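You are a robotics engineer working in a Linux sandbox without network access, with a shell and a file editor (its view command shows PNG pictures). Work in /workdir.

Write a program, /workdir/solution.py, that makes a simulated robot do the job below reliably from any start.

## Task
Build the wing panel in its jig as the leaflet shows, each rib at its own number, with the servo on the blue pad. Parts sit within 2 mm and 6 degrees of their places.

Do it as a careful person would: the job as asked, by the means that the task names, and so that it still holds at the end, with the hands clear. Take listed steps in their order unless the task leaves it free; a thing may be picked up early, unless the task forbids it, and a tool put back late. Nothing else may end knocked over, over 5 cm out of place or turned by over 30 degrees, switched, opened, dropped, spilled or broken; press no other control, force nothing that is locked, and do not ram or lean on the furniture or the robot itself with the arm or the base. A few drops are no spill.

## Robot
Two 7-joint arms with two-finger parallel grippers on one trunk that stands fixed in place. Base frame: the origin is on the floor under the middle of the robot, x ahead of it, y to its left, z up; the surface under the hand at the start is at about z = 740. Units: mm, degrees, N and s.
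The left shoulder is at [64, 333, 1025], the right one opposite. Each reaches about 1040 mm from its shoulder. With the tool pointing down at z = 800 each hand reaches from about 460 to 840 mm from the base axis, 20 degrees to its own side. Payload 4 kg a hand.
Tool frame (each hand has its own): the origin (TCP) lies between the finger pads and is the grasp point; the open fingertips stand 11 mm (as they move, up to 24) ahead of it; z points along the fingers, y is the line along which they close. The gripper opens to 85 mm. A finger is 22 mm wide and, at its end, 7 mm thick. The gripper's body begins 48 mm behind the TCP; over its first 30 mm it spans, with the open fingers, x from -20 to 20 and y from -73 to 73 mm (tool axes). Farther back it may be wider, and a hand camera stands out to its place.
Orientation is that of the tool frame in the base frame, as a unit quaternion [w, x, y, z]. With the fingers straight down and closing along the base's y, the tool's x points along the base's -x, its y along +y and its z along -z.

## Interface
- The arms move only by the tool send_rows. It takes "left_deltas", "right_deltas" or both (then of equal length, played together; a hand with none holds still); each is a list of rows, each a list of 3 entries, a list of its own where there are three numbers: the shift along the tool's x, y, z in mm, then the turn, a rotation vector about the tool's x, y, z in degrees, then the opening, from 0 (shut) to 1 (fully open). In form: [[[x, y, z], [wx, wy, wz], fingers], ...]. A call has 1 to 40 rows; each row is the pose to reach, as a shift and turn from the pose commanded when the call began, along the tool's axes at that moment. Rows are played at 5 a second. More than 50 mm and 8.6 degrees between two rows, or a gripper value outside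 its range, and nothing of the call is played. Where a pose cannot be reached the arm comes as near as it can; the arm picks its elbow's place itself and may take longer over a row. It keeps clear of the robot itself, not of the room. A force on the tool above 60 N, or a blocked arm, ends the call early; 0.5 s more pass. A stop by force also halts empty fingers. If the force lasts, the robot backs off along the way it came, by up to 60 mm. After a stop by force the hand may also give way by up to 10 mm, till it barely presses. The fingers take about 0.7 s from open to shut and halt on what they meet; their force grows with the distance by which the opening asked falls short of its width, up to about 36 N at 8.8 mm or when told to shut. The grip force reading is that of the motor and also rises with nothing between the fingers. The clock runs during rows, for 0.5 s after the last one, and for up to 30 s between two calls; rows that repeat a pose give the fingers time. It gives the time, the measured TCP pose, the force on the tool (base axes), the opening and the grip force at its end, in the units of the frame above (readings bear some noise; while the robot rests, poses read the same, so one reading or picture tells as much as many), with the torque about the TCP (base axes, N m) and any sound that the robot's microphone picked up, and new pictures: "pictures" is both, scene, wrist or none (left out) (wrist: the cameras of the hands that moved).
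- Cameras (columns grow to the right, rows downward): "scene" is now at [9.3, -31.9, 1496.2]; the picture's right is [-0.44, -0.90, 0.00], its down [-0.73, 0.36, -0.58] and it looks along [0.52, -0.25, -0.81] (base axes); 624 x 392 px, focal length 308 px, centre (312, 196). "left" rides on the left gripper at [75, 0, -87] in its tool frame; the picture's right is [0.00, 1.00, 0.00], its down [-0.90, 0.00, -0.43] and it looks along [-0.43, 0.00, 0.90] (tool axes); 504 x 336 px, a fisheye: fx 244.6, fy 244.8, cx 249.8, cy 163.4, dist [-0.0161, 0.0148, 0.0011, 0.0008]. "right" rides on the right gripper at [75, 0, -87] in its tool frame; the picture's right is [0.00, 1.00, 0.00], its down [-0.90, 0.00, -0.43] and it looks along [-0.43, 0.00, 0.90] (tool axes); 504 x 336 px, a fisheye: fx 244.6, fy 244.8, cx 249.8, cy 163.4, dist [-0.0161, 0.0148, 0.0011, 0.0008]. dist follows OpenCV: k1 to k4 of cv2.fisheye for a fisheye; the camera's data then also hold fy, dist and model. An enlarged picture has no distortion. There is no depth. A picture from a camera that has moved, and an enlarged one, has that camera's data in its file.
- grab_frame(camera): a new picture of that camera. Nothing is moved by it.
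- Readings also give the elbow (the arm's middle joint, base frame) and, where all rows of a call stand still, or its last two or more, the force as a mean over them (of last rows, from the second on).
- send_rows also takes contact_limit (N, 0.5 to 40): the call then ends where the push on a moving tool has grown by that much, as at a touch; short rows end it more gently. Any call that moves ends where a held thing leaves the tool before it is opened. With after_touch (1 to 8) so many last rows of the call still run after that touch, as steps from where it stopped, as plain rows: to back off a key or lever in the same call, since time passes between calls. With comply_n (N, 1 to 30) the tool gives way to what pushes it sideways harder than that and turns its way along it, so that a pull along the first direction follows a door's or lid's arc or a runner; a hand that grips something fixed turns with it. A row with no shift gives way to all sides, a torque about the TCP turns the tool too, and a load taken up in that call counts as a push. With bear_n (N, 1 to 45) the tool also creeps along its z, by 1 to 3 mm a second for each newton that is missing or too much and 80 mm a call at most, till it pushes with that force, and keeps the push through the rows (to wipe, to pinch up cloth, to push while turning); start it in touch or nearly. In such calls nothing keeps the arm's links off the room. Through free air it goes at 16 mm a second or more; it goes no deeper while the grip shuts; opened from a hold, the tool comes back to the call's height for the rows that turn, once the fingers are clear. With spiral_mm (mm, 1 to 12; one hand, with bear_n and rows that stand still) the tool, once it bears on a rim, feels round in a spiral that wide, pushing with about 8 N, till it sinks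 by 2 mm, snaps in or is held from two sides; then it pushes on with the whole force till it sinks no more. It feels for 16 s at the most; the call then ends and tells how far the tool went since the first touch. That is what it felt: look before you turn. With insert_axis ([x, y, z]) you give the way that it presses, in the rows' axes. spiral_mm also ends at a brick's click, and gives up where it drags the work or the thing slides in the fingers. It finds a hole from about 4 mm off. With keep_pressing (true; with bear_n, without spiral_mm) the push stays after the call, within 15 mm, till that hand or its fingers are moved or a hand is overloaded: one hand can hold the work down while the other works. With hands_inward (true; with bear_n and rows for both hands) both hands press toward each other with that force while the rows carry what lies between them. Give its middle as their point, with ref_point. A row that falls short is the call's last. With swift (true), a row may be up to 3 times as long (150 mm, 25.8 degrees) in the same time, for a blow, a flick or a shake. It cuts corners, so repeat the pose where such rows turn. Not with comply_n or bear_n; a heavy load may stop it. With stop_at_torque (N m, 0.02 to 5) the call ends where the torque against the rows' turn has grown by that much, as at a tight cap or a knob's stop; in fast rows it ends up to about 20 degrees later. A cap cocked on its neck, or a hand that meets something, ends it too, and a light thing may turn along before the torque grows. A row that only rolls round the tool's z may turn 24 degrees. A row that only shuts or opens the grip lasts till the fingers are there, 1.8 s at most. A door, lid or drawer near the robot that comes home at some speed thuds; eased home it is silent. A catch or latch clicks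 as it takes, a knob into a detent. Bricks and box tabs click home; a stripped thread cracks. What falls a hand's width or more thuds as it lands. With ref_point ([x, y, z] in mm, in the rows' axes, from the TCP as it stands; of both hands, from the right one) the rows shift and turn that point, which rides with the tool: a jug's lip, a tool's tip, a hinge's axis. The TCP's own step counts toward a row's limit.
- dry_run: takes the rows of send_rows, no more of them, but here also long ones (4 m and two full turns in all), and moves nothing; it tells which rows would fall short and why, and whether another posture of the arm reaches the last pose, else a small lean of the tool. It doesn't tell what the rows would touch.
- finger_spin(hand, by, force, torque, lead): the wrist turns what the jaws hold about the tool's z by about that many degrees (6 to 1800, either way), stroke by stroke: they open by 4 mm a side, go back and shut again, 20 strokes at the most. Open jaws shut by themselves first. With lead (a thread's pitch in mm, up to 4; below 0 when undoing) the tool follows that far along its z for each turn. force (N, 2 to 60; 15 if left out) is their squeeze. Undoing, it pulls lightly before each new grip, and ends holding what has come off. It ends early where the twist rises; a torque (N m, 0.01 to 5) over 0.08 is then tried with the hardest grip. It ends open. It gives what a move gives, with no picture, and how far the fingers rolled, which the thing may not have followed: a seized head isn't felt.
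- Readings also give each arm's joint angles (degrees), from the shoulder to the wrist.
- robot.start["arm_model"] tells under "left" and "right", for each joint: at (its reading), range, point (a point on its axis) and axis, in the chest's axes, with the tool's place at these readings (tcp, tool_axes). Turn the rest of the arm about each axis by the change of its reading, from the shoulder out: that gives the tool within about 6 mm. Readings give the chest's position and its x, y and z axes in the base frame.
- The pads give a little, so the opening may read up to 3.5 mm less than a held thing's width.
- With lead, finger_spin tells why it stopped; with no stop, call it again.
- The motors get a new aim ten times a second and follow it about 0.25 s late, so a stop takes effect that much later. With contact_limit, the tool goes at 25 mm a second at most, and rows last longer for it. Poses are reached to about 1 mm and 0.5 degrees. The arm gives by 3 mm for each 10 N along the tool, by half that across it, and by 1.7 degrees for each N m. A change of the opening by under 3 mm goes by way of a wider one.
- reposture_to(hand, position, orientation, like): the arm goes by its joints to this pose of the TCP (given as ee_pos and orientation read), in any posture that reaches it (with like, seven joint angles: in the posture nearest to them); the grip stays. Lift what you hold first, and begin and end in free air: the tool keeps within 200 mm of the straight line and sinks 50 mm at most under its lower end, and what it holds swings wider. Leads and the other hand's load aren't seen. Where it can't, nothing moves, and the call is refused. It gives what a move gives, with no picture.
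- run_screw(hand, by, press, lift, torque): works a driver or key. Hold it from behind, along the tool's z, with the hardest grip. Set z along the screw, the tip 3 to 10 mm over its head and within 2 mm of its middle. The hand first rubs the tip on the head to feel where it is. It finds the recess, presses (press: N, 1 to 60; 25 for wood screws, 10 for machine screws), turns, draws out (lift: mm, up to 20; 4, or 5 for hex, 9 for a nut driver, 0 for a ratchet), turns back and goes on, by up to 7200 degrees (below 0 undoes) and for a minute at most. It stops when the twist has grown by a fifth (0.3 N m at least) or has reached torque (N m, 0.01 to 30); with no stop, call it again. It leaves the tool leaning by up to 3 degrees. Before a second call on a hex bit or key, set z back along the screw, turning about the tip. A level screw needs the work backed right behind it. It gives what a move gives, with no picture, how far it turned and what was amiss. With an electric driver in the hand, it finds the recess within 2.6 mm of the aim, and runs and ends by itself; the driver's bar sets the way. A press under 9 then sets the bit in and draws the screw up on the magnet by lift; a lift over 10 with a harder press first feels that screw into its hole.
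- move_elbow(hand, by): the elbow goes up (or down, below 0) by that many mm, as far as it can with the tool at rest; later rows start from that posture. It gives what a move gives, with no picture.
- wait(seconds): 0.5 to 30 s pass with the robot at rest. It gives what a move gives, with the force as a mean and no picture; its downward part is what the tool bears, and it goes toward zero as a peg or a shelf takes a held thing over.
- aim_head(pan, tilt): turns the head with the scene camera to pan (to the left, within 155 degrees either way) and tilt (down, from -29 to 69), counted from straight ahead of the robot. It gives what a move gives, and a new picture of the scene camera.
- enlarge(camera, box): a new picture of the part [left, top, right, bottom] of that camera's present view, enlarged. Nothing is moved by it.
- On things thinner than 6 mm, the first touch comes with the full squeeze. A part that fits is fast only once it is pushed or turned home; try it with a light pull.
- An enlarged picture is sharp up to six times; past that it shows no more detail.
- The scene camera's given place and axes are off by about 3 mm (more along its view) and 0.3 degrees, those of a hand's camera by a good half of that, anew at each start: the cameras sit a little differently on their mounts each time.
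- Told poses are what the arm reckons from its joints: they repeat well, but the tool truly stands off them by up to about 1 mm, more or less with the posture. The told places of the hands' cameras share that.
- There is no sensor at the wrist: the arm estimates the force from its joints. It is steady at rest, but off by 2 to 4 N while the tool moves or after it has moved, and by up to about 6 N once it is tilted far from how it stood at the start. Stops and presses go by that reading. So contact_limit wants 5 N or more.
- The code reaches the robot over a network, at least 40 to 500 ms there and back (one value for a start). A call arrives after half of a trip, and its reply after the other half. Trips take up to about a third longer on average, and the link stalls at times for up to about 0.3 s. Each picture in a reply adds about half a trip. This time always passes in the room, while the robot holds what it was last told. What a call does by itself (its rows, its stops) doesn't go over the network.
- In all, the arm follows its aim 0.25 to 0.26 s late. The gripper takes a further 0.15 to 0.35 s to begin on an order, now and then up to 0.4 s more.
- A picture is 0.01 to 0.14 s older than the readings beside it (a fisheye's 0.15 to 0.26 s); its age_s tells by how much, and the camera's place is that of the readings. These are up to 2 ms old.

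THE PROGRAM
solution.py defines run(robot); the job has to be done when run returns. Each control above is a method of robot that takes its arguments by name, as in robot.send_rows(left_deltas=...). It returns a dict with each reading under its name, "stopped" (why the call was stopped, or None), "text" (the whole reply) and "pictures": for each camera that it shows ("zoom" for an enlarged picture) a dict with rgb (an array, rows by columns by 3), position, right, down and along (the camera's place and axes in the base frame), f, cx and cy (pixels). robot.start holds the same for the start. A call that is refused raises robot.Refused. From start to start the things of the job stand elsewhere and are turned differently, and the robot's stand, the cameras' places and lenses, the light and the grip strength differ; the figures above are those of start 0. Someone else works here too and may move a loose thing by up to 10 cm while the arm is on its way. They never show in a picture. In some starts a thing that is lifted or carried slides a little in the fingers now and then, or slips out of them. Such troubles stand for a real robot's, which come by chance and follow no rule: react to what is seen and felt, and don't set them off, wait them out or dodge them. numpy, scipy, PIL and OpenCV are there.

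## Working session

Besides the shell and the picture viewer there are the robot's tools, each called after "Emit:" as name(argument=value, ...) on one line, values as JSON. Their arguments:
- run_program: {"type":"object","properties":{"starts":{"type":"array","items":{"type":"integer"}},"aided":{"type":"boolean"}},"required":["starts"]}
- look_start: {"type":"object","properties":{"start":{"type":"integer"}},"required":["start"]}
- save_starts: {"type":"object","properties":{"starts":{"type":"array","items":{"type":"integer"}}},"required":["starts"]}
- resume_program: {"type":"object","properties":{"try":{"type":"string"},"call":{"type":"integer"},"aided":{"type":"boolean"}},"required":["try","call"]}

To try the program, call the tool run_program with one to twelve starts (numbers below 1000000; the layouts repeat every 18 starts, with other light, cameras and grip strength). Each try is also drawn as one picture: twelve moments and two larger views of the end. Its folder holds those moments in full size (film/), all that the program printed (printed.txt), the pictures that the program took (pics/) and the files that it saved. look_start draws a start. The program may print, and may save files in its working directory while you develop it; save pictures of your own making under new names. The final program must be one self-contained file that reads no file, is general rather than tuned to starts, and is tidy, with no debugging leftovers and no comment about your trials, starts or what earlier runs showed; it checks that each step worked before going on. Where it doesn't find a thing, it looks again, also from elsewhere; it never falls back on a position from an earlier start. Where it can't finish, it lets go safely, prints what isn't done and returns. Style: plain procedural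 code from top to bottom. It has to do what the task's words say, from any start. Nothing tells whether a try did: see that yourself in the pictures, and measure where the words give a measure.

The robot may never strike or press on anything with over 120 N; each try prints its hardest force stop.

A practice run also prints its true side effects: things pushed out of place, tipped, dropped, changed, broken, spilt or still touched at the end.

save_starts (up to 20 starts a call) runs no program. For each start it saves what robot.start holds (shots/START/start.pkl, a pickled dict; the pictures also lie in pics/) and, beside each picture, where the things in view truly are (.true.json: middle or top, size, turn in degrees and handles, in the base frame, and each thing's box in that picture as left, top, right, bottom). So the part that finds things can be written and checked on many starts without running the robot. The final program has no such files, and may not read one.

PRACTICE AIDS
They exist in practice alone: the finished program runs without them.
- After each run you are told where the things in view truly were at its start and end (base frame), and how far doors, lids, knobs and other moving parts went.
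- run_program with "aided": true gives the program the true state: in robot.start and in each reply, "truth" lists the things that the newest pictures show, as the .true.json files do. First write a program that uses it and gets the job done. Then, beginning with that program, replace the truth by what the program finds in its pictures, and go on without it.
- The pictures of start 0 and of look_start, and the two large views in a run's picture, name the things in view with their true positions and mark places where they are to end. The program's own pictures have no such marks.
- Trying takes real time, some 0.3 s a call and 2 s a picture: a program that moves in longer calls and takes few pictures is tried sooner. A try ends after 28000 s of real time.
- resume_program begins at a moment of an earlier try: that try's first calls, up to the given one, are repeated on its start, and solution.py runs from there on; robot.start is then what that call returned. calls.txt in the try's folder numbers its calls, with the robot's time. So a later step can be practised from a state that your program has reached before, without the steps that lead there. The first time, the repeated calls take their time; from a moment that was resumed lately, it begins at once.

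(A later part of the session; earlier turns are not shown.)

View /workdir/v/m0.png

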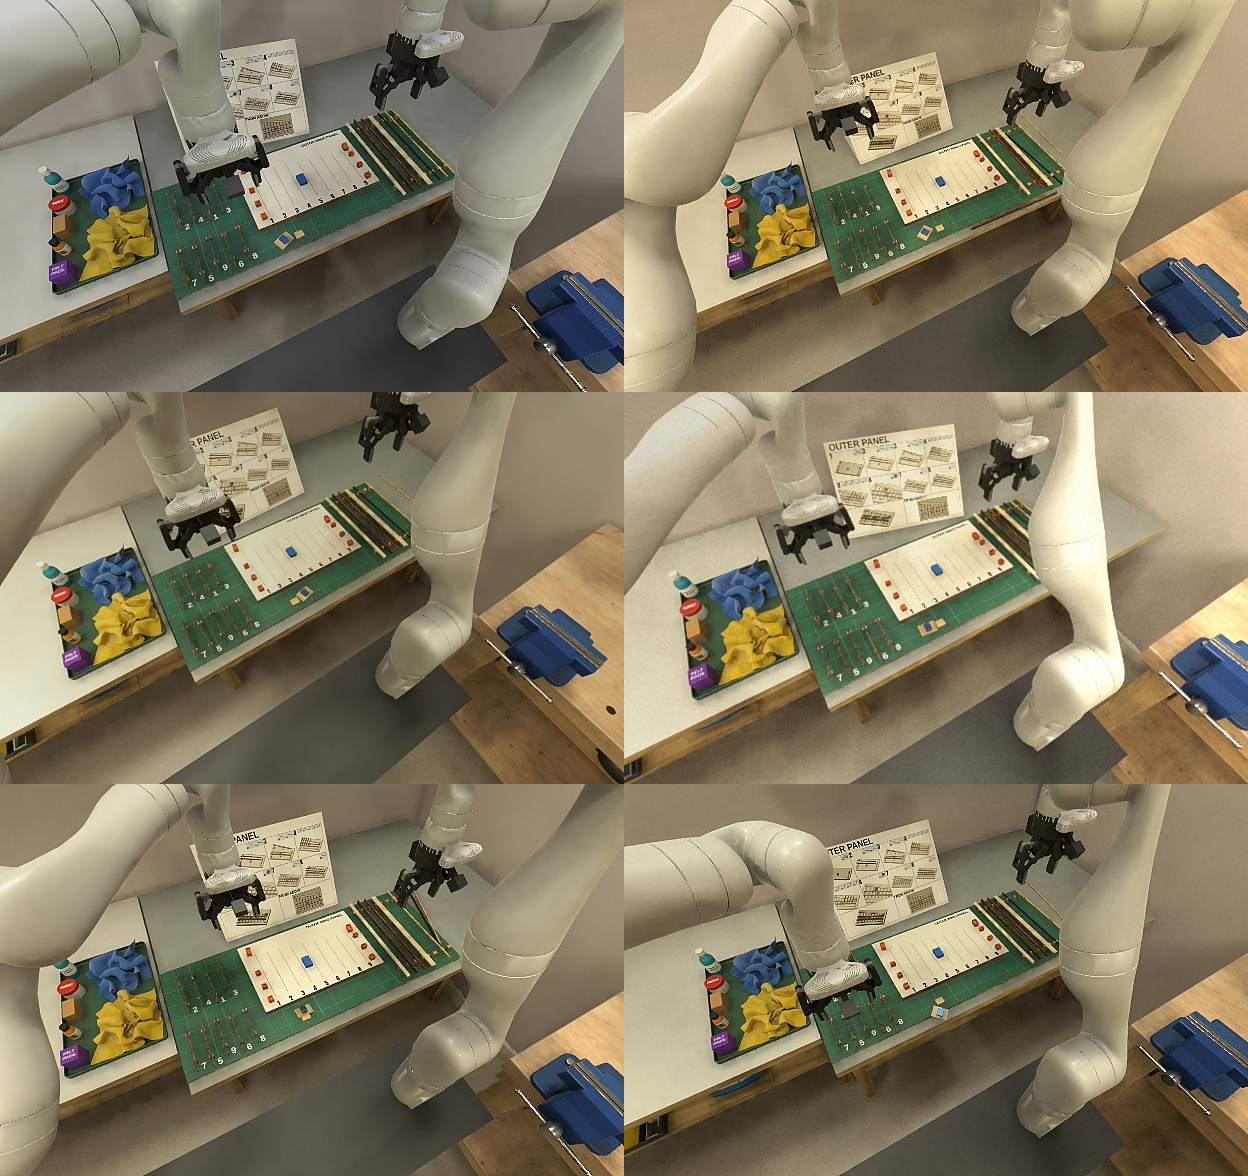

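View /workdir/v/m1.png

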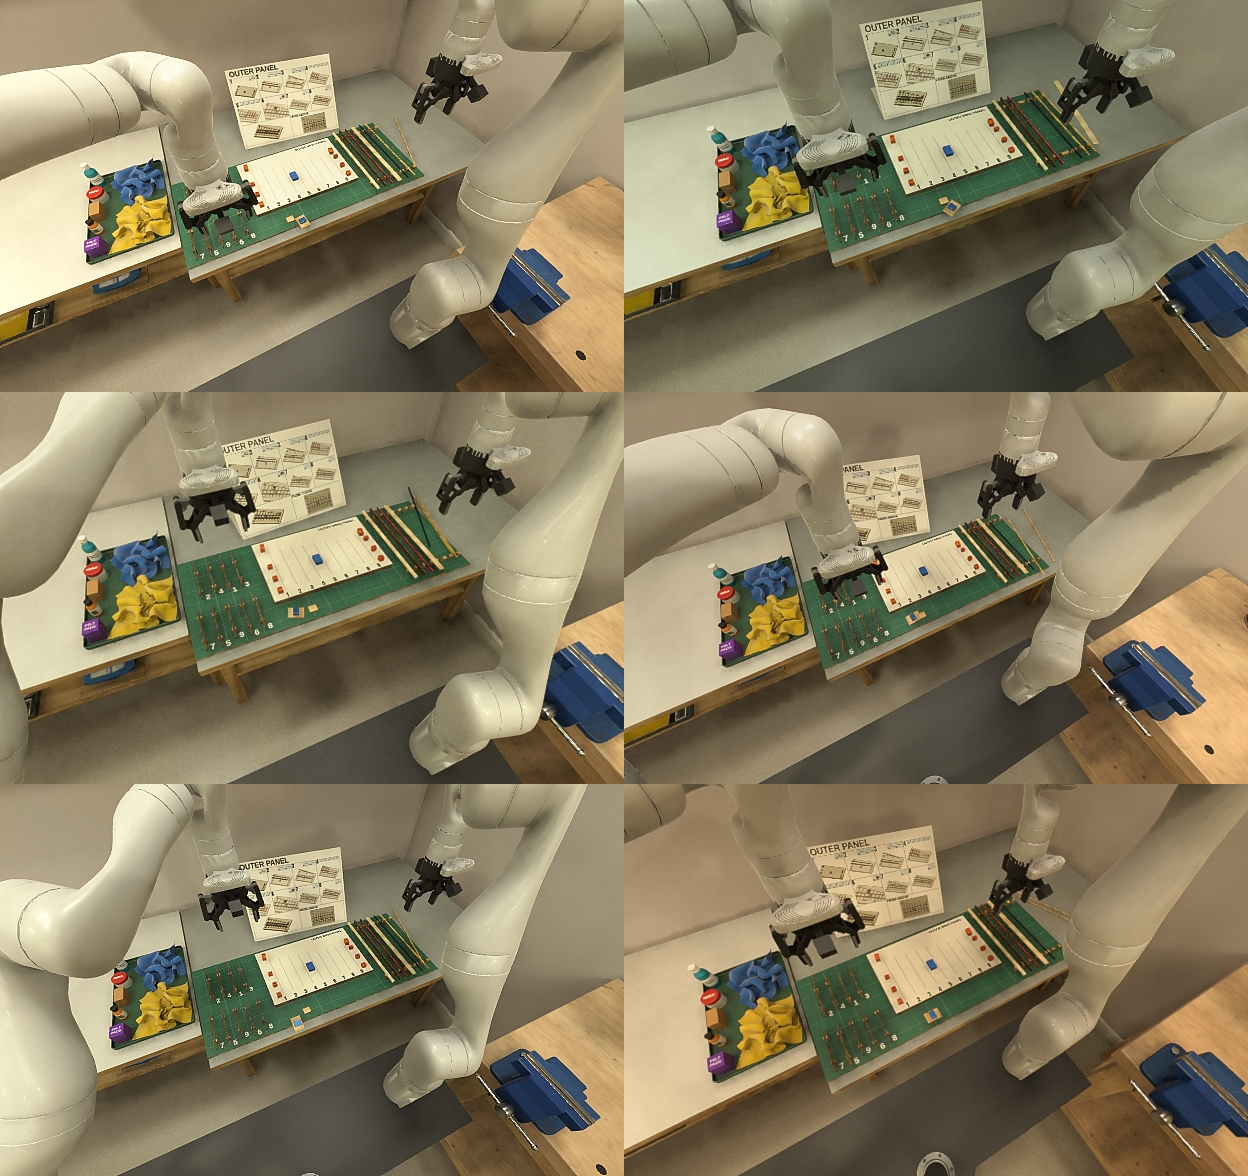

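View /workdir/v/m2.png

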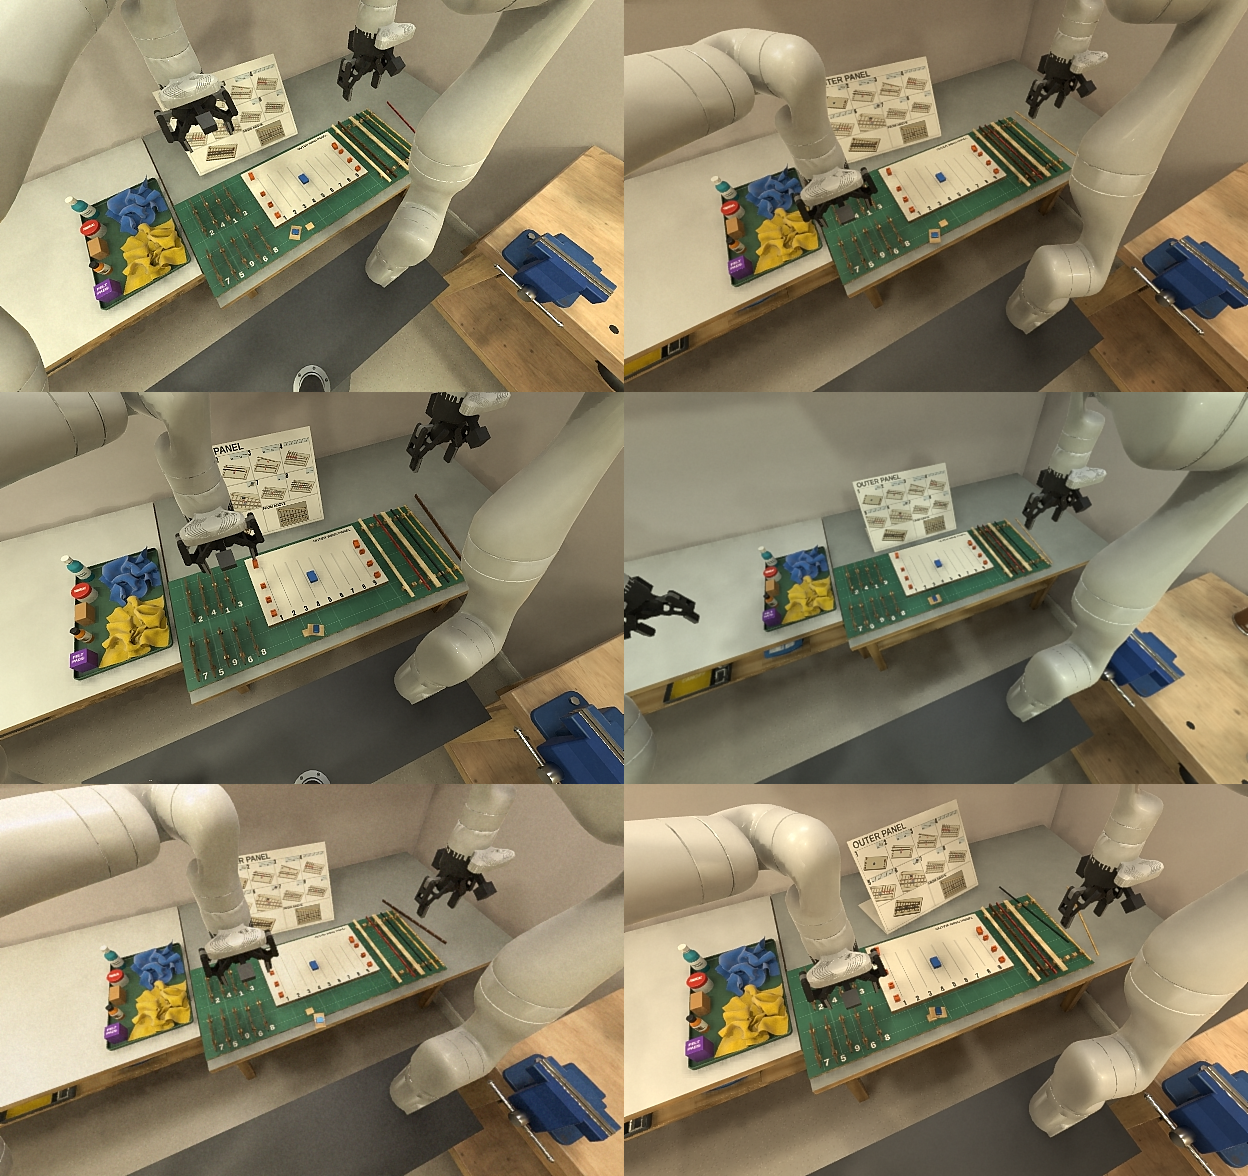

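```bash
cd /workdir; python3 - <<'E'
import json,pickle
for s in range(18):
    T={}
    for c in ['scene','left','right']:
        for t in json.load(open(f'/workdir/shots/{s}/pics/000_{c}.true.json'))['things']:
            T[(t['name'],tuple(t['centre']))]=t
    d=pickle.load(open(f'shots/{s}/start.pkl','rb'))
    print('---',s,d['left_ee_pos'],d['right_ee_pos'],d['left_orientation'],d['right_orientation'],d['head pan, tilt'],d['chest position'])
    ribs=[t for t in T.values() if t['name']=='wing rib']
    print('  ribs',[(int(t['size'][1]),int(t['centre'][0]),int(t['centre'][1]),int(t['yaw'])) for t in ribs])
    for k,t in T.items():
        if t['name']=='wing rib': continue
        if t['foot_top_z'][0]==761 and abs(abs(t['yaw'])-180)<1 and 'lead' not in t['name']: continue
        print('  ',t['name'],t['centre'],t['size'],t['yaw'],t['tilt'],t['foot_top_z'])
E
```

```text
--- 0 [373.1, -47.5, 1059.1] [436.6, -450.0, 1076.1] [0.0, 0.0, 1.0, 0.0] [0.001, 0.0, 1.0, -0.001] [-26.0, 54.4] [0.1, -0.0, 1024.8]
  ribs [(170, 622, 25, -90), (164, 622, 105, -90), (158, 622, -15, -90), (152, 622, 65, -90), (146, 438, 85, -90), (140, 438, 5, -90), (134, 438, 125, -90), (128, 438, -35, -90), (122, 438, 45, -90)]
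   leading edge strip [540.0, -512.0, 765.0] [344.0, 8.0, 9.0] -180.0 0 [761.0, 770.0]
--- 1 [539.4, -64.5, 1066.8] [430.7, -495.5, 1065.4] [0.0, -0.001, 1.0, 0.0] [0.0, 0.0, 1.0, 0.0] [-26.3, 53.6] [0.2, -0.0, 1024.8]
  ribs [(170, 622, -25, -90), (164, 622, 55, -90), (158, 622, -65, -90), (152, 622, 15, -90), (146, 438, 35, -90), (140, 438, -45, -90), (134, 438, 75, -90), (128, 438, -85, -90), (122, 438, -5, -90)]
   leading edge strip [540.0, -562.0, 765.0] [344.0, 8.0, 9.0] -180.0 0 [761.0, 770.0]
   dark comb spar [344.0, -496.0, 747.0] [344.0, 5.0, 13.0] 89.0 0 [740.0, 753.0]
   carbon spar [503.0, -696.0, 751.0] [344.0, 5.0, 5.0] 5.0 0 [749.0, 754.0]
   spruce stringer [650.0, -827.0, 742.0] [344.0, 4.0, 4.0] 178.0 0 [740.0, 744.0]
--- 2 [453.7, -76.9, 1042.2] [457.4, -537.5, 1094.7] [0.0, -0.001, 1.0, 0.0] [0.001, 0.0, 1.0, 0.0] [-32.7, 57.0] [0.1, 0.0, 1024.8]
  ribs [(170, 622, -25, -90), (164, 622, 55, -90), (158, 622, -65, -90), (152, 622, 15, -90), (146, 438, 35, -90), (140, 438, -45, -90), (134, 438, 75, -90), (128, 438, -85, -90), (122, 438, -5, -90)]
   leading edge strip [540.0, -562.0, 765.0] [344.0, 8.0, 9.0] -180.0 0 [761.0, 770.0]
   spruce stringer [569.0, -856.0, 742.0] [344.0, 4.0, 4.0] 1.0 0 [740.0, 744.0]
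--- 3 [538.5, -75.6, 1009.6] [533.5, -552.3, 991.8] [0.0, -0.001, 1.0, 0.0] [0.001, -0.001, 1.0, -0.001] [-30.6, 52.3] [-0.0, 0.2, 1024.8]
  ribs [(170, 622, -75, -90), (164, 622, 5, -90), (158, 622, -115, -90), (152, 622, -35, -90), (146, 438, -15, -90), (140, 438, -95, -90), (134, 438, 25, -90), (128, 438, -135, -90), (122, 438, -55, -90)]
   leading edge strip [540.0, -612.0, 765.0] [344.0, 8.0, 9.0] -180.0 0 [761.0, 770.0]
--- 4 [534.8, -97.0, 995.1] [395.3, -512.8, 1006.9] [0.0, -0.001, 1.0, 0.0] [0.0, 0.0, 1.0, 0.0] [-26.6, 56.8] [0.1, 0.1, 1024.7]
  ribs [(170, 572, 25, -90), (164, 572, 105, -90), (158, 572, -15, -90), (152, 572, 65, -90), (146, 388, 85, -90), (140, 388, 5, -90), (134, 388, 125, -90), (128, 388, -35, -90), (122, 388, 45, -90)]
   leading edge strip [490.0, -512.0, 765.0] [344.0, 8.0, 9.0] -180.0 0 [761.0, 770.0]
   carbon spar [549.0, -733.0, 750.0] [344.0, 5.0, 5.0] -16.0 8 [740.0, 759.0]
   spruce stringer [544.0, -748.0, 748.0] [344.0, 4.0, 4.0] -20.0 6 [740.0, 756.0]
--- 5 [374.6, -34.9, 1002.3] [467.5, -562.7, 1075.0] [0.0, -0.001, 1.0, 0.0] [0.001, -0.001, 1.0, 0.0] [-28.9, 52.4] [0.2, 0.1, 1024.7]
  ribs [(170, 672, -75, -90), (164, 672, 5, -90), (158, 672, -115, -90), (152, 672, -35, -90), (146, 488, -15, -90), (140, 488, -95, -90), (134, 488, 25, -90), (128, 488, -135, -90), (122, 488, -55, -90)]
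   leading edge strip [590.0, -612.0, 765.0] [344.0, 8.0, 9.0] -180.0 0 [761.0, 770.0]
   spruce stringer [670.0, -885.0, 742.0] [344.0, 4.0, 4.0] -7.0 0 [740.0, 744.0]
--- 6 [376.4, -2.6, 1013.7] [406.8, -557.6, 1098.8] [0.0, -0.001, 1.0, -0.001] [0.0, -0.001, 1.0, 0.001] [-25.1, 51.4] [-0.1, -0.0, 1024.7]
  ribs [(170, 722, 25, -90), (164, 722, 105, -90), (158, 722, -15, -90), (152, 722, 65, -90), (146, 538, 85, -90), (140, 538, 5, -90), (134, 538, 125, -90), (128, 538, -35, -90), (122, 538, 45, -90)]
   leading edge strip [640.0, -512.0, 765.0] [344.0, 8.0, 9.0] -180.0 0 [761.0, 770.0]
   spruce stringer [669.0, -780.0, 747.0] [344.0, 4.0, 4.0] 157.0 4 [740.0, 754.0]
--- 7 [375.5, -7.1, 1043.2] [350.1, -501.0, 1065.5] [0.0, 0.0, 1.0, -0.001] [0.0, -0.001, 1.0, 0.0] [-22.3, 56.8] [0.1, 0.1, 1024.8]
  ribs [(170, 672, -25, -90), (164, 672, 55, -90), (158, 672, -65, -90), (152, 672, 15, -90), (146, 488, 35, -90), (140, 488, -45, -90), (134, 488, 75, -90), (128, 488, -85, -90), (122, 488, -5, -90)]
   leading edge strip [590.0, -562.0, 765.0] [344.0, 8.0, 9.0] -180.0 0 [761.0, 770.0]
   trailing edge strip [630.0, -830.0, 742.0] [344.0, 18.0, 5.0] -12.0 0 [740.0, 745.0]
--- 8 [541.0, -49.9, 1065.4] [457.7, -597.3, 1029.9] [0.0, 0.0, 1.0, 0.0] [0.0, 0.0, 1.0, 0.0] [-22.4, 51.2] [-0.0, -0.1, 1024.8]
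  ribs [(170, 722, -25, -90), (164, 722, 55, -90), (158, 722, -65, -90), (152, 722, 15, -90), (146, 538, 35, -90), (140, 538, -45, -90), (134, 538, 75, -90), (128, 538, -85, -90), (122, 538, -5, -90)]
   leading edge strip [640.0, -562.0, 765.0] [344.0, 8.0, 9.0] -180.0 0 [761.0, 770.0]
   carbon spar [734.0, -755.0, 751.0] [344.0, 5.0, 5.0] 159.0 0 [749.0, 754.0]
   spruce stringer [684.0, -774.0, 750.0] [344.0, 4.0, 4.0] 167.0 11 [740.0, 760.0]
   spruce stringer [663.0, -778.0, 750.0] [344.0, 4.0, 4.0] -13.0 10 [740.0, 759.0]
--- 9 [375.2, -26.9, 1037.3] [401.7, -428.0, 1090.9] [0.0, 0.0, 1.0, 0.0] [0.001, 0.001, 1.0, -0.001] [-27.1, 54.9] [-0.1, -0.0, 1024.8]
  ribs [(170, 622, 25, -90), (164, 622, 105, -90), (158, 622, -15, -90), (152, 622, 65, -90), (146, 438, 85, -90), (140, 438, 5, -90), (134, 438, 125, -90), (128, 438, -35, -90), (122, 438, 45, -90)]
   leading edge strip [540.0, -512.0, 765.0] [344.0, 8.0, 9.0] -180.0 0 [761.0, 770.0]
   spruce stringer [506.0, -707.0, 751.0] [344.0, 4.0, 4.0] -12.0 0 [749.0, 753.0]
   spruce stringer [537.0, -810.0, 742.0] [344.0, 4.0, 4.0] 162.0 0 [740.0, 744.0]
--- 10 [540.6, -54.2, 1066.3] [460.4, -591.9, 1017.7] [0.0, 0.0, 1.0, 0.0] [0.0, 0.0, 1.0, 0.0] [-23.7, 54.2] [0.1, -0.2, 1024.8]
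  ribs [(170, 622, 25, -90), (164, 622, 105, -90), (158, 622, -15, -90), (152, 622, 65, -90), (146, 438, 85, -90), (140, 438, 5, -90), (134, 438, 125, -90), (128, 438, -35, -90), (122, 438, 45, -90)]
   leading edge strip [540.0, -512.0, 765.0] [344.0, 8.0, 9.0] -180.0 0 [761.0, 770.0]
   spruce stringer [579.0, -724.0, 750.0] [344.0, 4.0, 4.0] 164.0 10 [740.0, 761.0]
--- 11 [376.1, -8.0, 1088.2] [386.1, -478.4, 990.2] [0.0, -0.001, 1.0, 0.0] [0.0, 0.0, 1.0, -0.001] [-29.0, 58.6] [0.2, 0.0, 1024.7]
  ribs [(170, 522, 25, -90), (164, 522, 105, -90), (158, 522, -15, -90), (152, 522, 65, -90), (146, 338, 85, -90), (140, 338, 5, -90), (134, 338, 125, -90), (128, 338, -35, -90), (122, 338, 45, -90)]
   leading edge strip [440.0, -512.0, 765.0] [344.0, 8.0, 9.0] -180.0 0 [761.0, 770.0]
   spruce stringer [443.0, -813.0, 742.0] [344.0, 4.0, 4.0] 24.0 0 [740.0, 744.0]
   spruce stringer [483.0, -823.0, 742.0] [344.0, 4.0, 4.0] -155.0 0 [740.0, 744.0]
--- 12 [452.5, -81.2, 1099.3] [396.6, -464.7, 1096.6] [0.0, 0.0, 1.0, 0.0] [0.0, -0.001, 1.0, 0.0] [-34.4, 58.2] [-0.0, 0.0, 1024.9]
  ribs [(170, 522, -25, -90), (164, 522, 55, -90), (158, 522, -65, -90), (152, 522, 15, -90), (146, 338, 35, -90), (140, 338, -45, -90), (134, 338, 75, -90), (128, 338, -85, -90), (122, 338, -5, -90)]
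   leading edge strip [440.0, -562.0, 765.0] [344.0, 8.0, 9.0] -180.0 0 [761.0, 770.0]
   red comb spar [441.0, -847.0, 744.0] [344.0, 3.0, 9.0] 169.0 0 [740.0, 749.0]
--- 13 [375.2, -29.2, 1024.0] [405.5, -598.3, 1059.3] [0.0, 0.0, 1.0, 0.0] [0.0, 0.0, 1.0, 0.0] [-29.6, 53.1] [-0.1, -0.1, 1024.8]
  ribs [(170, 622, -75, -90), (164, 622, 5, -90), (158, 622, -115, -90), (152, 622, -35, -90), (146, 438, -15, -90), (140, 438, -95, -90), (134, 438, 25, -90), (128, 438, -135, -90), (122, 438, -55, -90)]
   leading edge strip [540.0, -612.0, 765.0] [344.0, 8.0, 9.0] -180.0 0 [761.0, 770.0]
   spruce stringer [573.0, -880.0, 742.0] [344.0, 4.0, 4.0] 4.0 0 [740.0, 744.0]
--- 14 [376.2, -5.4, 1048.9] [429.4, -498.4, 1099.0] [0.0, -0.001, 1.0, 0.0] [-0.001, -0.001, 1.0, 0.0] [-22.7, 58.8] [-0.0, -0.1, 1024.9]
  ribs [(170, 522, 75, -90), (164, 522, 155, -90), (158, 522, 35, -90), (152, 522, 115, -90), (146, 338, 135, -90), (140, 338, 55, -90), (134, 338, 175, -90), (128, 338, 15, -90), (122, 338, 95, -90)]
   leading edge strip [440.0, -462.0, 765.0] [344.0, 8.0, 9.0] -180.0 0 [761.0, 770.0]
   dark comb spar [486.0, -718.0, 747.0] [344.0, 5.0, 13.0] -6.0 0 [740.0, 753.0]
--- 15 [519.0, 450.5, 993.2] [397.7, -515.8, 1099.2] [0.0, 0.0, 1.0, 0.0] [0.0, 0.001, 1.0, 0.0] [-23.1, 51.9] [-0.0, -0.1, 1024.8]
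  ribs [(170, 722, -25, -90), (164, 722, 55, -90), (158, 722, -65, -90), (152, 722, 15, -90), (146, 538, 35, -90), (140, 538, -45, -90), (134, 538, 75, -90), (128, 538, -85, -90), (122, 538, -5, -90)]
   leading edge strip [640.0, -562.0, 765.0] [344.0, 8.0, 9.0] -180.0 0 [761.0, 770.0]
   spruce stringer [647.0, -809.0, 742.0] [344.0, 4.0, 4.0] -7.0 0 [740.0, 744.0]
--- 16 [375.2, -28.0, 1055.9] [362.6, -504.6, 1090.9] [0.0, 0.0, 1.0, 0.0] [0.0, 0.0, 1.0, 0.0] [-22.9, 54.4] [0.0, -0.0, 1024.7]
  ribs [(170, 622, 25, -90), (164, 622, 105, -90), (158, 622, -15, -90), (152, 622, 65, -90), (146, 438, 85, -90), (140, 438, 5, -90), (134, 438, 125, -90), (128, 438, -35, -90), (122, 438, 45, -90)]
   leading edge strip [540.0, -512.0, 765.0] [344.0, 8.0, 9.0] -180.0 0 [761.0, 770.0]
   dark comb spar [633.0, -757.0, 747.0] [344.0, 5.0, 13.0] 15.0 0 [740.0, 753.0]
--- 17 [376.6, -8.4, 995.0] [347.5, -531.4, 1022.2] [0.0, -0.001, 1.0, 0.0] [0.0, 0.0, 1.0, 0.0] [-24.0, 54.2] [0.1, 0.1, 1024.6]
  ribs [(170, 622, 25, -90), (164, 622, 105, -90), (158, 622, -15, -90), (152, 622, 65, -90), (146, 438, 85, -90), (140, 438, 5, -90), (134, 438, 125, -90), (128, 438, -35, -90), (122, 438, 45, -90)]
   leading edge strip [540.0, -512.0, 765.0] [344.0, 8.0, 9.0] -180.0 0 [761.0, 770.0]
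   carbon spar [631.0, -669.0, 751.0] [344.0, 5.0, 5.0] 10.0 0 [749.0, 754.0]
   spruce stringer [544.0, -821.0, 742.0] [344.0, 4.0, 4.0] -22.0 0 [740.0, 744.0]
```

```bash
mkdir -p /workdir/dev; cd /workdir; cat > dev/lib0.py <<'E'
import numpy as np, cv2, pickle
from scipy.spatial.transform import Rotation as Rot

S = {}
def quat_R(q):
    return Rot.from_quat([q[1], q[2], q[3], q[0]]).as_matrix()
def R_quat(R):
    q = Rot.from_matrix(R).as_quat(); return [float(q[3]), float(q[0]), float(q[1]), float(q[2])]
def rz(a): return Rot.from_euler('z', a, degrees=True).as_matrix()
def ry(a): return Rot.from_euler('y', a, degrees=True).as_matrix()
def rx(a): return Rot.from_euler('x', a, degrees=True).as_matrix()
DOWN = np.diag([-1.0, 1.0, -1.0])
def init(robot):
    S['robot'] = robot; S['last'] = robot.start; S['n'] = 0
    for h in ('left', 'right'):
        S[h] = dict(p=np.array(robot.start[h + '_ee_pos'], float), R=quat_R(robot.start[h + '_orientation']), g=1.0)
def rows_to(h, p, R, g, step=40, turn=8, hold=0):
    c = S[h]
    d = c['R'].T @ (np.array(p, float) - c['p']); w = Rot.from_matrix(c['R'].T @ R).as_rotvec(degrees=True)
    n = int(max(1, np.ceil(np.linalg.norm(d) / step), np.ceil(np.linalg.norm(w) / turn)))
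    rows = [[(d * (i + 1) / n).tolist(), (w * (i + 1) / n).tolist(), g] for i in range(n)]
    return rows + [rows[-1]] * hold
def move(h, p, R=None, g=None, step=40, turn=8, hold=1, **kw):
    c = S[h]; R = c['R'] if R is None else R; g = c['g'] if g is None else g
    rows = rows_to(h, p, R, g, step, turn, hold)
    if len(rows) > 40:
        w = Rot.from_matrix(c['R'].T @ R).as_rotvec()
        move(h, (c['p'] + np.array(p)) / 2, c['R'] @ Rot.from_rotvec(w / 2).as_matrix(), g, step, turn, 0)
        return move(h, p, R, g, step, turn, hold, **kw)
    r = S['robot'].send_rows(**{h + '_deltas': rows}, **kw)
    c['p'] = np.array(p, float); c['R'] = R; c['g'] = g
    if r['stopped']:
        c['p'] = np.array(r[h + '_ee_pos'], float); c['R'] = quat_R(r[h + '_orientation'])
    S['last'] = r
    print(h, np.round(p, 1), '->', r[h + '_ee_pos'], r[h + '_orientation'], r[h + '_force'], r[h + '_finger_gap'], r['stopped'], r[h + '_joint angles'], 't', r['time_s'])
    return r
E
cat dev/lib0.py > solution.py; cat >> solution.py <<'E'
def run(robot):
    init(robot)
    r = move('left', [450, 300, 1080]); print(r['text'])
    r = move('right', [440, -700, 1080])
    r = robot.aim_head(pan=-18, tilt=45); print(r['text'])
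    p = r['pictures']['scene']
    print({k:v for k,v in p.items() if k!='rgb'})
    for box in ([212,50,412,190],[200,170,400,300],[330,130,530,260],[90,210,270,330]):
        r = robot.enlarge(camera='scene', box=box); print(r['text']); print({k:(v if k!='rgb' else v.shape) for k,v in r['pictures']['zoom'].items()})
    r = move('right', [560, -300, 1000], ry(-35) @ DOWN, pictures='wrist')
    for box in ([100,0,400,200],[150,20,260,110],[250,20,360,110],[150,100,260,190],[250,100,360,190]):
        r = robot.enlarge(camera='right', box=box); print({k:(v if k!='rgb' else v.shape) for k,v in r['pictures']['zoom'].items()})
E
```

```text
(no output)
```

Emit:
run_program(starts=[0], aided=true)

```text
start 0: the program ran to its end; ended at 16 s after 13 calls; force stops 0; side effects: none; picture: runs/002_start0/film.png
truly, at the start (base frame, mm): leading edge strip middle [540.0, -512.0, 765.0], turned -180.0 degrees; dark comb spar middle [540.0, -543.0, 767.0], turned 180.0 degrees; red comb spar middle [540.0, -572.0, 765.0], turned 180.0 degrees; trailing edge strip middle [540.0, -608.0, 763.0], turned -180.0 degrees; carbon spar middle [540.0, -644.0, 763.0], turned 180.0 degrees; spruce stringer middle [540.0, -673.0, 763.0], turned 180.0 degrees; spruce stringer middle [540.0, -702.0, 763.0], turned 180.0 degrees; wing rib middle [622.0, 25.0, 767.0], turned -90.0 degrees; wing rib middle [622.0, 105.0, 767.0], turned -90.0 degrees; wing rib middle [622.0, -15.0, 767.0], turned -90.0 degrees; wing rib middle [622.0, 65.0, 767.0], turned -90.0 degrees; wing rib middle [438.0, 85.0, 767.0], turned -90.0 degrees; wing rib middle [438.0, 5.0, 767.0], turned -90.0 degrees; wing rib middle [438.0, 125.0, 767.0], turned -90.0 degrees; wing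 rib middle [438.0, -35.0, 767.0], turned -90.0 degrees; wing rib middle [438.0, 45.0, 767.0], turned -90.0 degrees
truly, at the end (base frame, mm): leading edge strip middle [540.0, -512.0, 765.0], turned -180.0 degrees; dark comb spar middle [540.0, -543.0, 767.0], turned 180.0 degrees; red comb spar middle [540.0, -572.0, 765.0], turned 180.0 degrees; trailing edge strip middle [540.0, -608.0, 763.0], turned -180.0 degrees; carbon spar middle [540.0, -644.0, 763.0], turned 180.0 degrees; spruce stringer middle [540.0, -673.0, 763.0], turned 180.0 degrees; spruce stringer middle [540.0, -702.0, 763.0], turned 180.0 degrees; wing rib middle [622.0, 25.0, 767.0], turned -90.0 degrees; wing rib middle [622.0, 105.0, 767.0], turned -90.0 degrees; wing rib middle [622.0, -15.0, 767.0], turned -90.0 degrees; wing rib middle [622.0, 65.0, 767.0], turned -90.0 degrees; wing rib middle [438.0, 85.0, 767.0], turned -90.0 degrees; wing rib middle [438.0, 5.0, 767.0], turned -90.0 degrees; wing rib middle [438.0, 125.0, 767.0], turned -90.0 degrees; wing rib middle [438.0, -35.0, 767.0], turned -90.0 degrees; wing rib middle [438.0, 45.0, 767.0], turned -90.0 degrees
  ]), 'down': array([-0.6729,  0.2196, -0.7064]), 'along': array([ 0.6715, -0.2191, -0.7079]), 'f': 861.6, 'cx': 312.0, 'cy': 408.8, 'age_s': 0.022, 'rgb': (392, 624, 3)}
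3.02 times; it has an f, cx and cy of its own
{'position': array([  21.3,  -25.2, 1508.8]), 'right': array([-0.3102, -0.9507,  0.    ]), 'down': array([-0.6729,  0.2196, -0.7064]), 'along': array([ 0.6715, -0.2191, -0.7079]), 'f': 927.9, 'cx': 348.2, 'cy': 78.4, 'age_s': 0.043, 'rgb': (392, 624, 3)}
3.02 times; it has an f, cx and cy of its own
{'position': array([  21.3,  -25.2, 1508.8]), 'right': array([-0.3102, -0.9507,  0.    ]), 'down': array([-0.6729,  0.2196, -0.7064]), 'along': array([ 0.6715, -0.2191, -0.7079]), 'f': 927.9, 'cx': -43.8, 'cy': 199.0, 'age_s': 0.032, 'rgb': (392, 624, 3)}
3.27 times; it has an f, cx and cy of its own
{'position': array([  21.3,  -25.2, 1508.8]), 'right': array([-0.3102, -0.9507,  0.    ]), 'down': array([-0.6729,  0.2196, -0.7064]), 'along': array([ 0.6715, -0.2191, -0.7079]), 'f': 1005.2, 'cx': 743.2, 'cy': -45.7, 'age_s': 0.04, 'rgb': (392, 624, 3)}
right [ 560 -300 1000] -> [560.0, -299.5, 1000.2] [0.301, 0.001, 0.954, 0.0] [-0.1, 1.4, -1.1] 85.2 None [44.6, 11.4, 46.5, 117.9, -22.1, 20.2, -163.0] t 12.9
{'position': array([ 448.5, -299.3, 1029.1]), 'right': array([0.0044, 1.    , 0.0019]), 'down': array([ 0.4923, -0.0038,  0.8704]), 'along': array([ 0.8704, -0.0029, -0.4923]), 'f': 290.5, 'cx': 251.4, 'cy': 363.8, 'age_s': 0.215, 'rgb': (504, 504, 3)}
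{'position': array([ 448.5, -299.3, 1029.1]), 'right': array([0.0043, 1.    , 0.0017]), 'down': array([ 0.4923, -0.0037,  0.8704]), 'along': array([ 0.8704, -0.0029, -0.4923]), 'f': 924.5, 'cx': 460.1, 'cy': 684.9, 'age_s': 0.213, 'rgb': (504, 504, 3)}
{'position': array([ 448.5, -299.3, 1029.1]), 'right': array([0.0043, 1.    , 0.0016]), 'down': array([ 0.4924, -0.0036,  0.8703]), 'along': array([ 0.8703, -0.0029, -0.4924]), 'f': 903.4, 'cx': -1.1, 'cy': 680.3, 'age_s': 0.225, 'rgb': (504, 504, 3)}
{'position': array([ 448.5, -299.3, 1029.1]), 'right': array([0.0043, 1.    , 0.0016]), 'down': array([ 0.4924, -0.0035,  0.8703]), 'along': array([ 0.8703, -0.0029, -0.4924]), 'f': 1033.1, 'cx': 459.4, 'cy': 337.9, 'age_s': 0.233, 'rgb': (504, 504, 3)}
{'position': array([ 448.5, -299.3, 1029.1]), 'right': array([0.0043, 1.    , 0.0016]), 'down': array([ 0.4924, -0.0036,  0.8703]), 'along': array([ 0.8703, -0.0029, -0.4924]), 'f': 1014.4, 'cx': -1.2, 'cy': 337.5, 'age_s': 0.211, 'rgb': (504, 504, 3)}
```

```bash
cd /workdir; ls runs/002_start0 runs/002_start0/pics; cat runs/002_start0/printed.txt | cut -c1-400; cat runs/002_start0/calls.txt | cut -c1-200
```

```text
runs/002_start0:
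calls.txt
film
film.png
pics
printed.txt
solution.py

runs/002_start0/pics:
000_left.json
000_left.png
000_right.json
000_right.png
000_scene.json
000_scene.png
004_scene.json
004_scene.png
005_zoom.json
005_zoom.png
006_zoom.json
006_zoom.png
007_zoom.json
007_zoom.png
008_zoom.json
008_zoom.png
009_right.json
009_right.png
011_zoom.json
011_zoom.png
012_zoom.json
012_zoom.png
013_zoom.json
013_zoom.png
014_zoom.json
014_zoom.png
015_zoom.json
015_zoom.png
left [ 450  300 1080] -> [449.7, 300.3, 1079.7] [0.0, 0.0, 1.0, 0.0] [-0.1, -0.2, 1.1] 85.2 None [2.4, 11.1, -2.1, 87.8, 0.4, 81.1, 175.4] t 3.0
time_s: 3.0
left_ee_pos: [449.7, 300.3, 1079.7]
left_orientation: [0.0, 0.0, 1.0, 0.0]
left_force: [-0.1, -0.2, 1.1]
left_ft_torque: [0.0, -0.18, 0.05]
left_finger_gap: 85.2
left_grasp_force: 0.0
left_joint angles: [2.4, 11.1, -2.1, 87.8, 0.4, 81.1, 175.4]
left_elbow: [141.0, 331.9, 1438.0]
right_ee_pos: [436.6, -450.0, 1076.1]
right_orientation: [0.0, 0.0, 1.0, -0.001]
right_force: [-0.9, 0.6, 0.9]
right_ft_torque: [0.04, -0.13, 0.05]
right_finger_gap: 85.2
right_grasp_force: 0.0
right_joint angles: [24.2, 15.3, 55.5, 89.1, -12.6, 82.2, -147.9]
right_elbow: [169.1, -289.9, 1429.1]
left joints allow a turn about the tool's z of: [0.0, -360.0]
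chest position: [0.1, -0.0, 1024.8]
chest axes: [[1.0, 0.0, 0.0], [0.0, 1.0, 0.0], [0.0, 0.0, 1.0]]
head pan, tilt: [-26.0, 54.4]
right [ 440 -700 1080] -> [439.6, -700.4, 1079.9] [0.0, 0.0, 1.0, 0.0] [-1.4, 0.4, 0.9] 85.2 None [-20.3, 35.8, 51.4, 59.8, -27.4, 95.3, -117.0] t 5.5
time_s: 7.0
left_ee_pos: [449.8, 300.0, 1079.8]
left_orientation: [0.0, 0.0, 1.0, 0.0]
left_force: [1.1, 0.3, 1.2]
left_ft_torque: [-0.12, 0.07, -0.02]
left_finger_gap: 85.2
left_grasp_force: 0.0
left_joint angles: [2.5, 11.1, -2.0, 87.8, 0.4, 81.1, 175.4]
left_elbow: [141.0, 331.9, 1438.0]
right_ee_pos: [439.7, -699.9, 1080.0]
right_orientation: [0.001, 0.0, 1.0, 0.0]
right_force: [-1.3, 0.6, 1.0]
right_ft_torque: [0.04, -0.15, 0.06]
right_finger_gap: 85.2
right_grasp_force: 0.1
right_joint angles: [-20.2, 35.7, 51.4, 59.9, -27.3, 95.2, -117.0]
right_elbow: [292.0, -423.0, 1363.9]
chest position: [0.1, -0.0, 1024.8]
chest axes: [[1.0, 0.0, 0.0], [0.0, 1.0, 0.0], [0.0, 0.0, 1.0]]
head pan, tilt: [-18.1, 45.1]
{'position': array([  21.3,  -25.2, 1508.8]), 'right': array([-0.3102, -0.9507,  0.    ]), 'down': array([-0.673 ,  0.2196, -0.7063]), 'along': array([ 0.6715, -0.2191, -0.7079]), 'f': 307.7, 'cx': 312.0, 'cy': 196.0, 'age_s': 0.047}
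2.80 times; it has an f, cx and cy of its own
{'position': array([  21.3,  -25.2, 1508.8]), 'right': array([-0.3102, -0.9507,  0.    ]), 'down': array([-0.6729,  0.2196, -0.7064]), 'along': array([ 0.6715, -0.2191, -0.7079]), 'f': 861.6, 'cx': 312.0, 'cy': 408.8, 'age_s': 0.022, 'rgb': (392, 624, 3)}
3.02 times; it has an f, cx and cy of its own
{'position': array([  21.3,  -25.2, 1508.8]), 'right': array([-0.3102, -0.9507,  0.    ]), 'down': array([-0.6729,  0.2196, -0.7064]), 'along': array([ 0.6715, -0.2191, -0.7079]), 'f': 927.9, 'cx': 348.2, 'cy': 78.4, 'age_s': 0.043, 'rgb': (392, 624, 3)}
3.02 times; it has an f, cx and cy of its own
{'position': array([  21.3,  -25.2, 1508.8]), 'right': array([-0.3102, -0.9507,  0.    ]), 'down': array([-0.6729,  0.2196, -0.7064]), 'along': array([ 0.6715, -0.2191, -0.7079]), 'f': 927.9, 'cx': -43.8, 'cy': 199.0, 'age_s': 0.032, 'rgb': (392, 624, 3)}
3.27 times; it has an f, cx and cy of its own
{'position': array([  21.3,  -25.2, 1508.8]), 'right': array([-0.3102, -0.9507,  0.    ]), 'down': array([-0.6729,  0.2196, -0.7064]), 'along': array([ 0.6715, -0.2191, -0.7079]), 'f': 1005.2, 'cx': 743.2, 'cy': -45.7, 'age_s': 0.04, 'rgb': (392, 624, 3)}
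right [ 560 -300 1000] -> [560.0, -299.5, 1000.2] [0.301, 0.001, 0.954, 0.0] [-0.1, 1.4, -1.1] 85.2 None [44.6, 11.4, 46.5, 117.9, -22.1, 20.2, -163.0] t 12.9
{'position': array([ 448.5, -299.3, 1029.1]), 'right': array([0.0044, 1.    , 0.0019]), 'down': array([ 0.4923, -0.0038,  0.8704]), 'along': array([ 0.8704, -0.0029, -0.4923]), 'f': 290.5, 'cx': 251.4, 'cy': 363.8, 'age_s': 0.215, 'rgb': (504, 504, 3)}
{'position': array([ 448.5, -299.3, 1029.1]), 'right': array([0.0043, 1.    , 0.0017]), 'down': array([ 0.4923, -0.0037,  0.8704]), 'along': array([ 0.8704, -0.0029, -0.4923]), 'f': 924.5, 'cx': 460.1, 'cy': 684.9, 'age_s': 0.213, 'rgb': (504, 504, 3)}
{'position': array([ 448.5, -299.3, 1029.1]), 'right': array([0.0043, 1.    , 0.0016]), 'down': array([ 0.4924, -0.0036,  0.8703]), 'along': array([ 0.8703, -0.0029, -0.4924]), 'f': 903.4, 'cx': -1.1, 'cy': 680.3, 'age_s': 0.225, 'rgb': (504, 504, 3)}
{'position': array([ 448.5, -299.3, 1029.1]), 'right': array([0.0043, 1.    , 0.0016]), 'down': array([ 0.4924, -0.0035,  0.8703]), 'along': array([ 0.8703, -0.0029, -0.4924]), 'f': 1033.1, 'cx': 459.4, 'cy': 337.9, 'age_s': 0.233, 'rgb': (504, 504, 3)}
{'position': array([ 448.5, -299.3, 1029.1]), 'right': array([0.0043, 1.    , 0.0016]), 'down': array([ 0.4924, -0.0036,  0.8703]), 'along': array([ 0.8703, -0.0029, -0.4924]), 'f': 1014.4, 'cx': -1.2, 'cy': 337.5, 'age_s': 0.211, 'rgb': (504, 504, 3)}
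1 3.0 s send_rows
2 5.5 s send_rows
3 7.0 s aim_head
4 7.6 s enlarge
5 8.2 s enlarge
6 8.8 s enlarge
7 9.4 s enlarge
8 12.9 s send_rows
9 13.5 s enlarge
10 14.1 s enlarge
11 14.7 s enlarge
12 15.3 s enlarge
13 15.9 s enlarge
```

View /workdir/runs/002_start0/film.png

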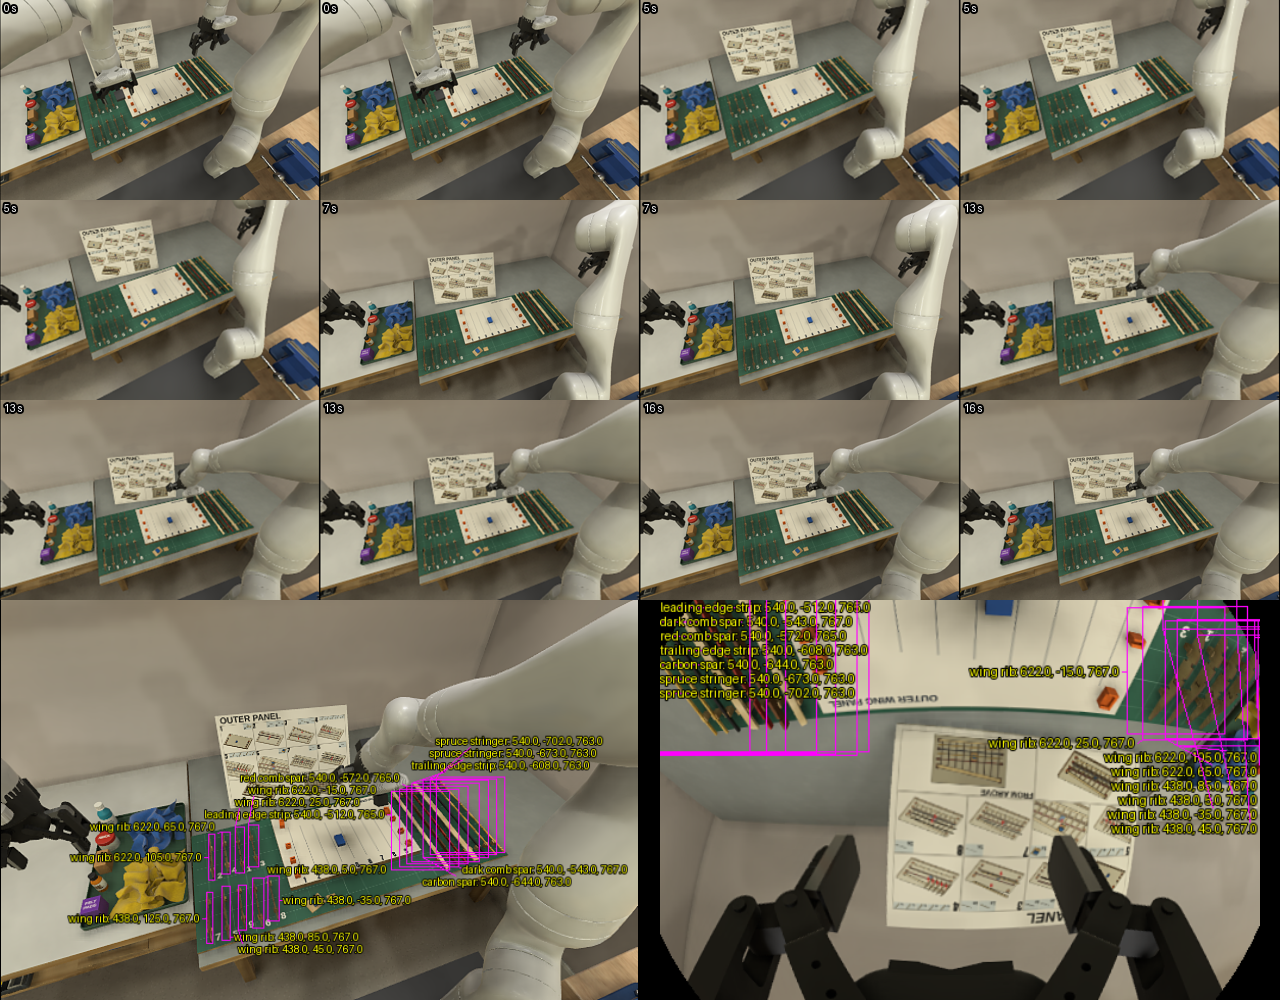

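View /workdir/runs/002_start0/pics/005_zoom.png

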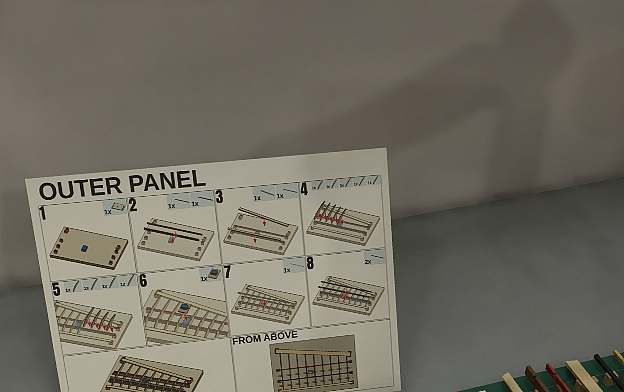

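View /workdir/runs/002_start0/pics/006_zoom.png

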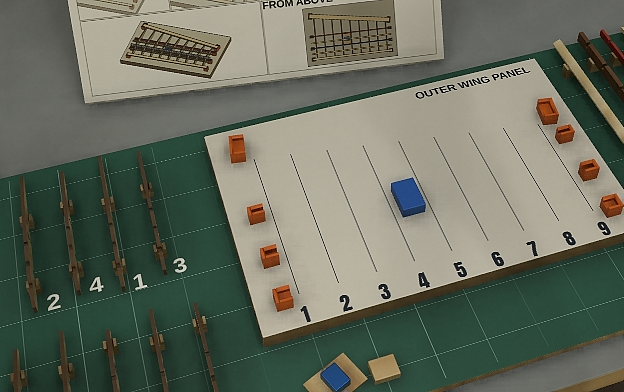

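View /workdir/runs/002_start0/pics/015_zoom.png

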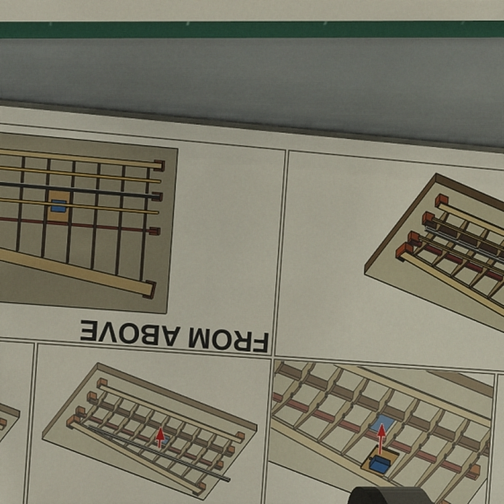

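```bash
cd /workdir; cat >> dev/lib0.py <<'E'

def project(cam, P):
    P = np.atleast_2d(np.array(P, float)) - cam['position']
    x, y, z = P @ cam['right'], P @ cam['down'], P @ cam['along']
    if cam.get('model') == 'fisheye':
        r = np.hypot(x, y) + 1e-9; t = np.arctan2(r, z); k = cam['dist']
        td = t * (1 + k[0] * t**2 + k[1] * t**4 + k[2] * t**6 + k[3] * t**8)
        return np.c_[cam['cx'] + cam['f'] * td * x / r, cam['cy'] + cam['fy'] * td * y / r]
    return np.c_[cam['cx'] + cam['f'] * x / z, cam['cy'] + cam['f'] * y / z]
def zoom(h, cam, P, half):
    u, v = project(cam, P)[0]
    H, W = cam['rgb'].shape[:2]
    box = [int(max(0, u - half)), int(max(0, v - half)), int(min(W, u + half)), int(min(H, v + half))]
    r = S['robot'].enlarge(camera=h, box=box)
    return r['pictures']['zoom']
def save(name, pic):
    pickle.dump(pic, open(name + '.pkl', 'wb'))
    cv2.imwrite(name + '.png', pic['rgb'][:, :, ::-1])
CAM = np.array([75, 0, -87.0])
def cam_to(h, C, R, **kw):
    return move(h, np.array(C, float) - R @ CAM, R, pictures='wrist', **kw)['pictures'][h]
E
cat dev/lib0.py > solution.py; cat >> solution.py <<'E'
def run(robot):
    init(robot)
    r = move('left', [450, 300, 1080])
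    cam = cam_to('right', [520, -230, 1060], ry(-45) @ DOWN); save('leaf', cam)
    for i, u in enumerate((165, 230, 295, 360)):
        for j, v in enumerate((60, 125, 190)):
            save(f'leaf{i}{j}', robot.enlarge(camera='right', box=[u - 42, v - 42, u + 42, v + 42])['pictures']['zoom'])
    cam = cam_to('right', [400, -290, 960], DOWN); save('jig', cam)
    for i, P in enumerate(([470, -110, 760], [540, -110, 760], [610, -110, 760], [470, -430, 760], [540, -430, 760], [530, -260, 760], [400, -150, 750])):
        save(f'jig{i}', zoom('right', cam, P, 45))
E
```

```text
(no output)
```

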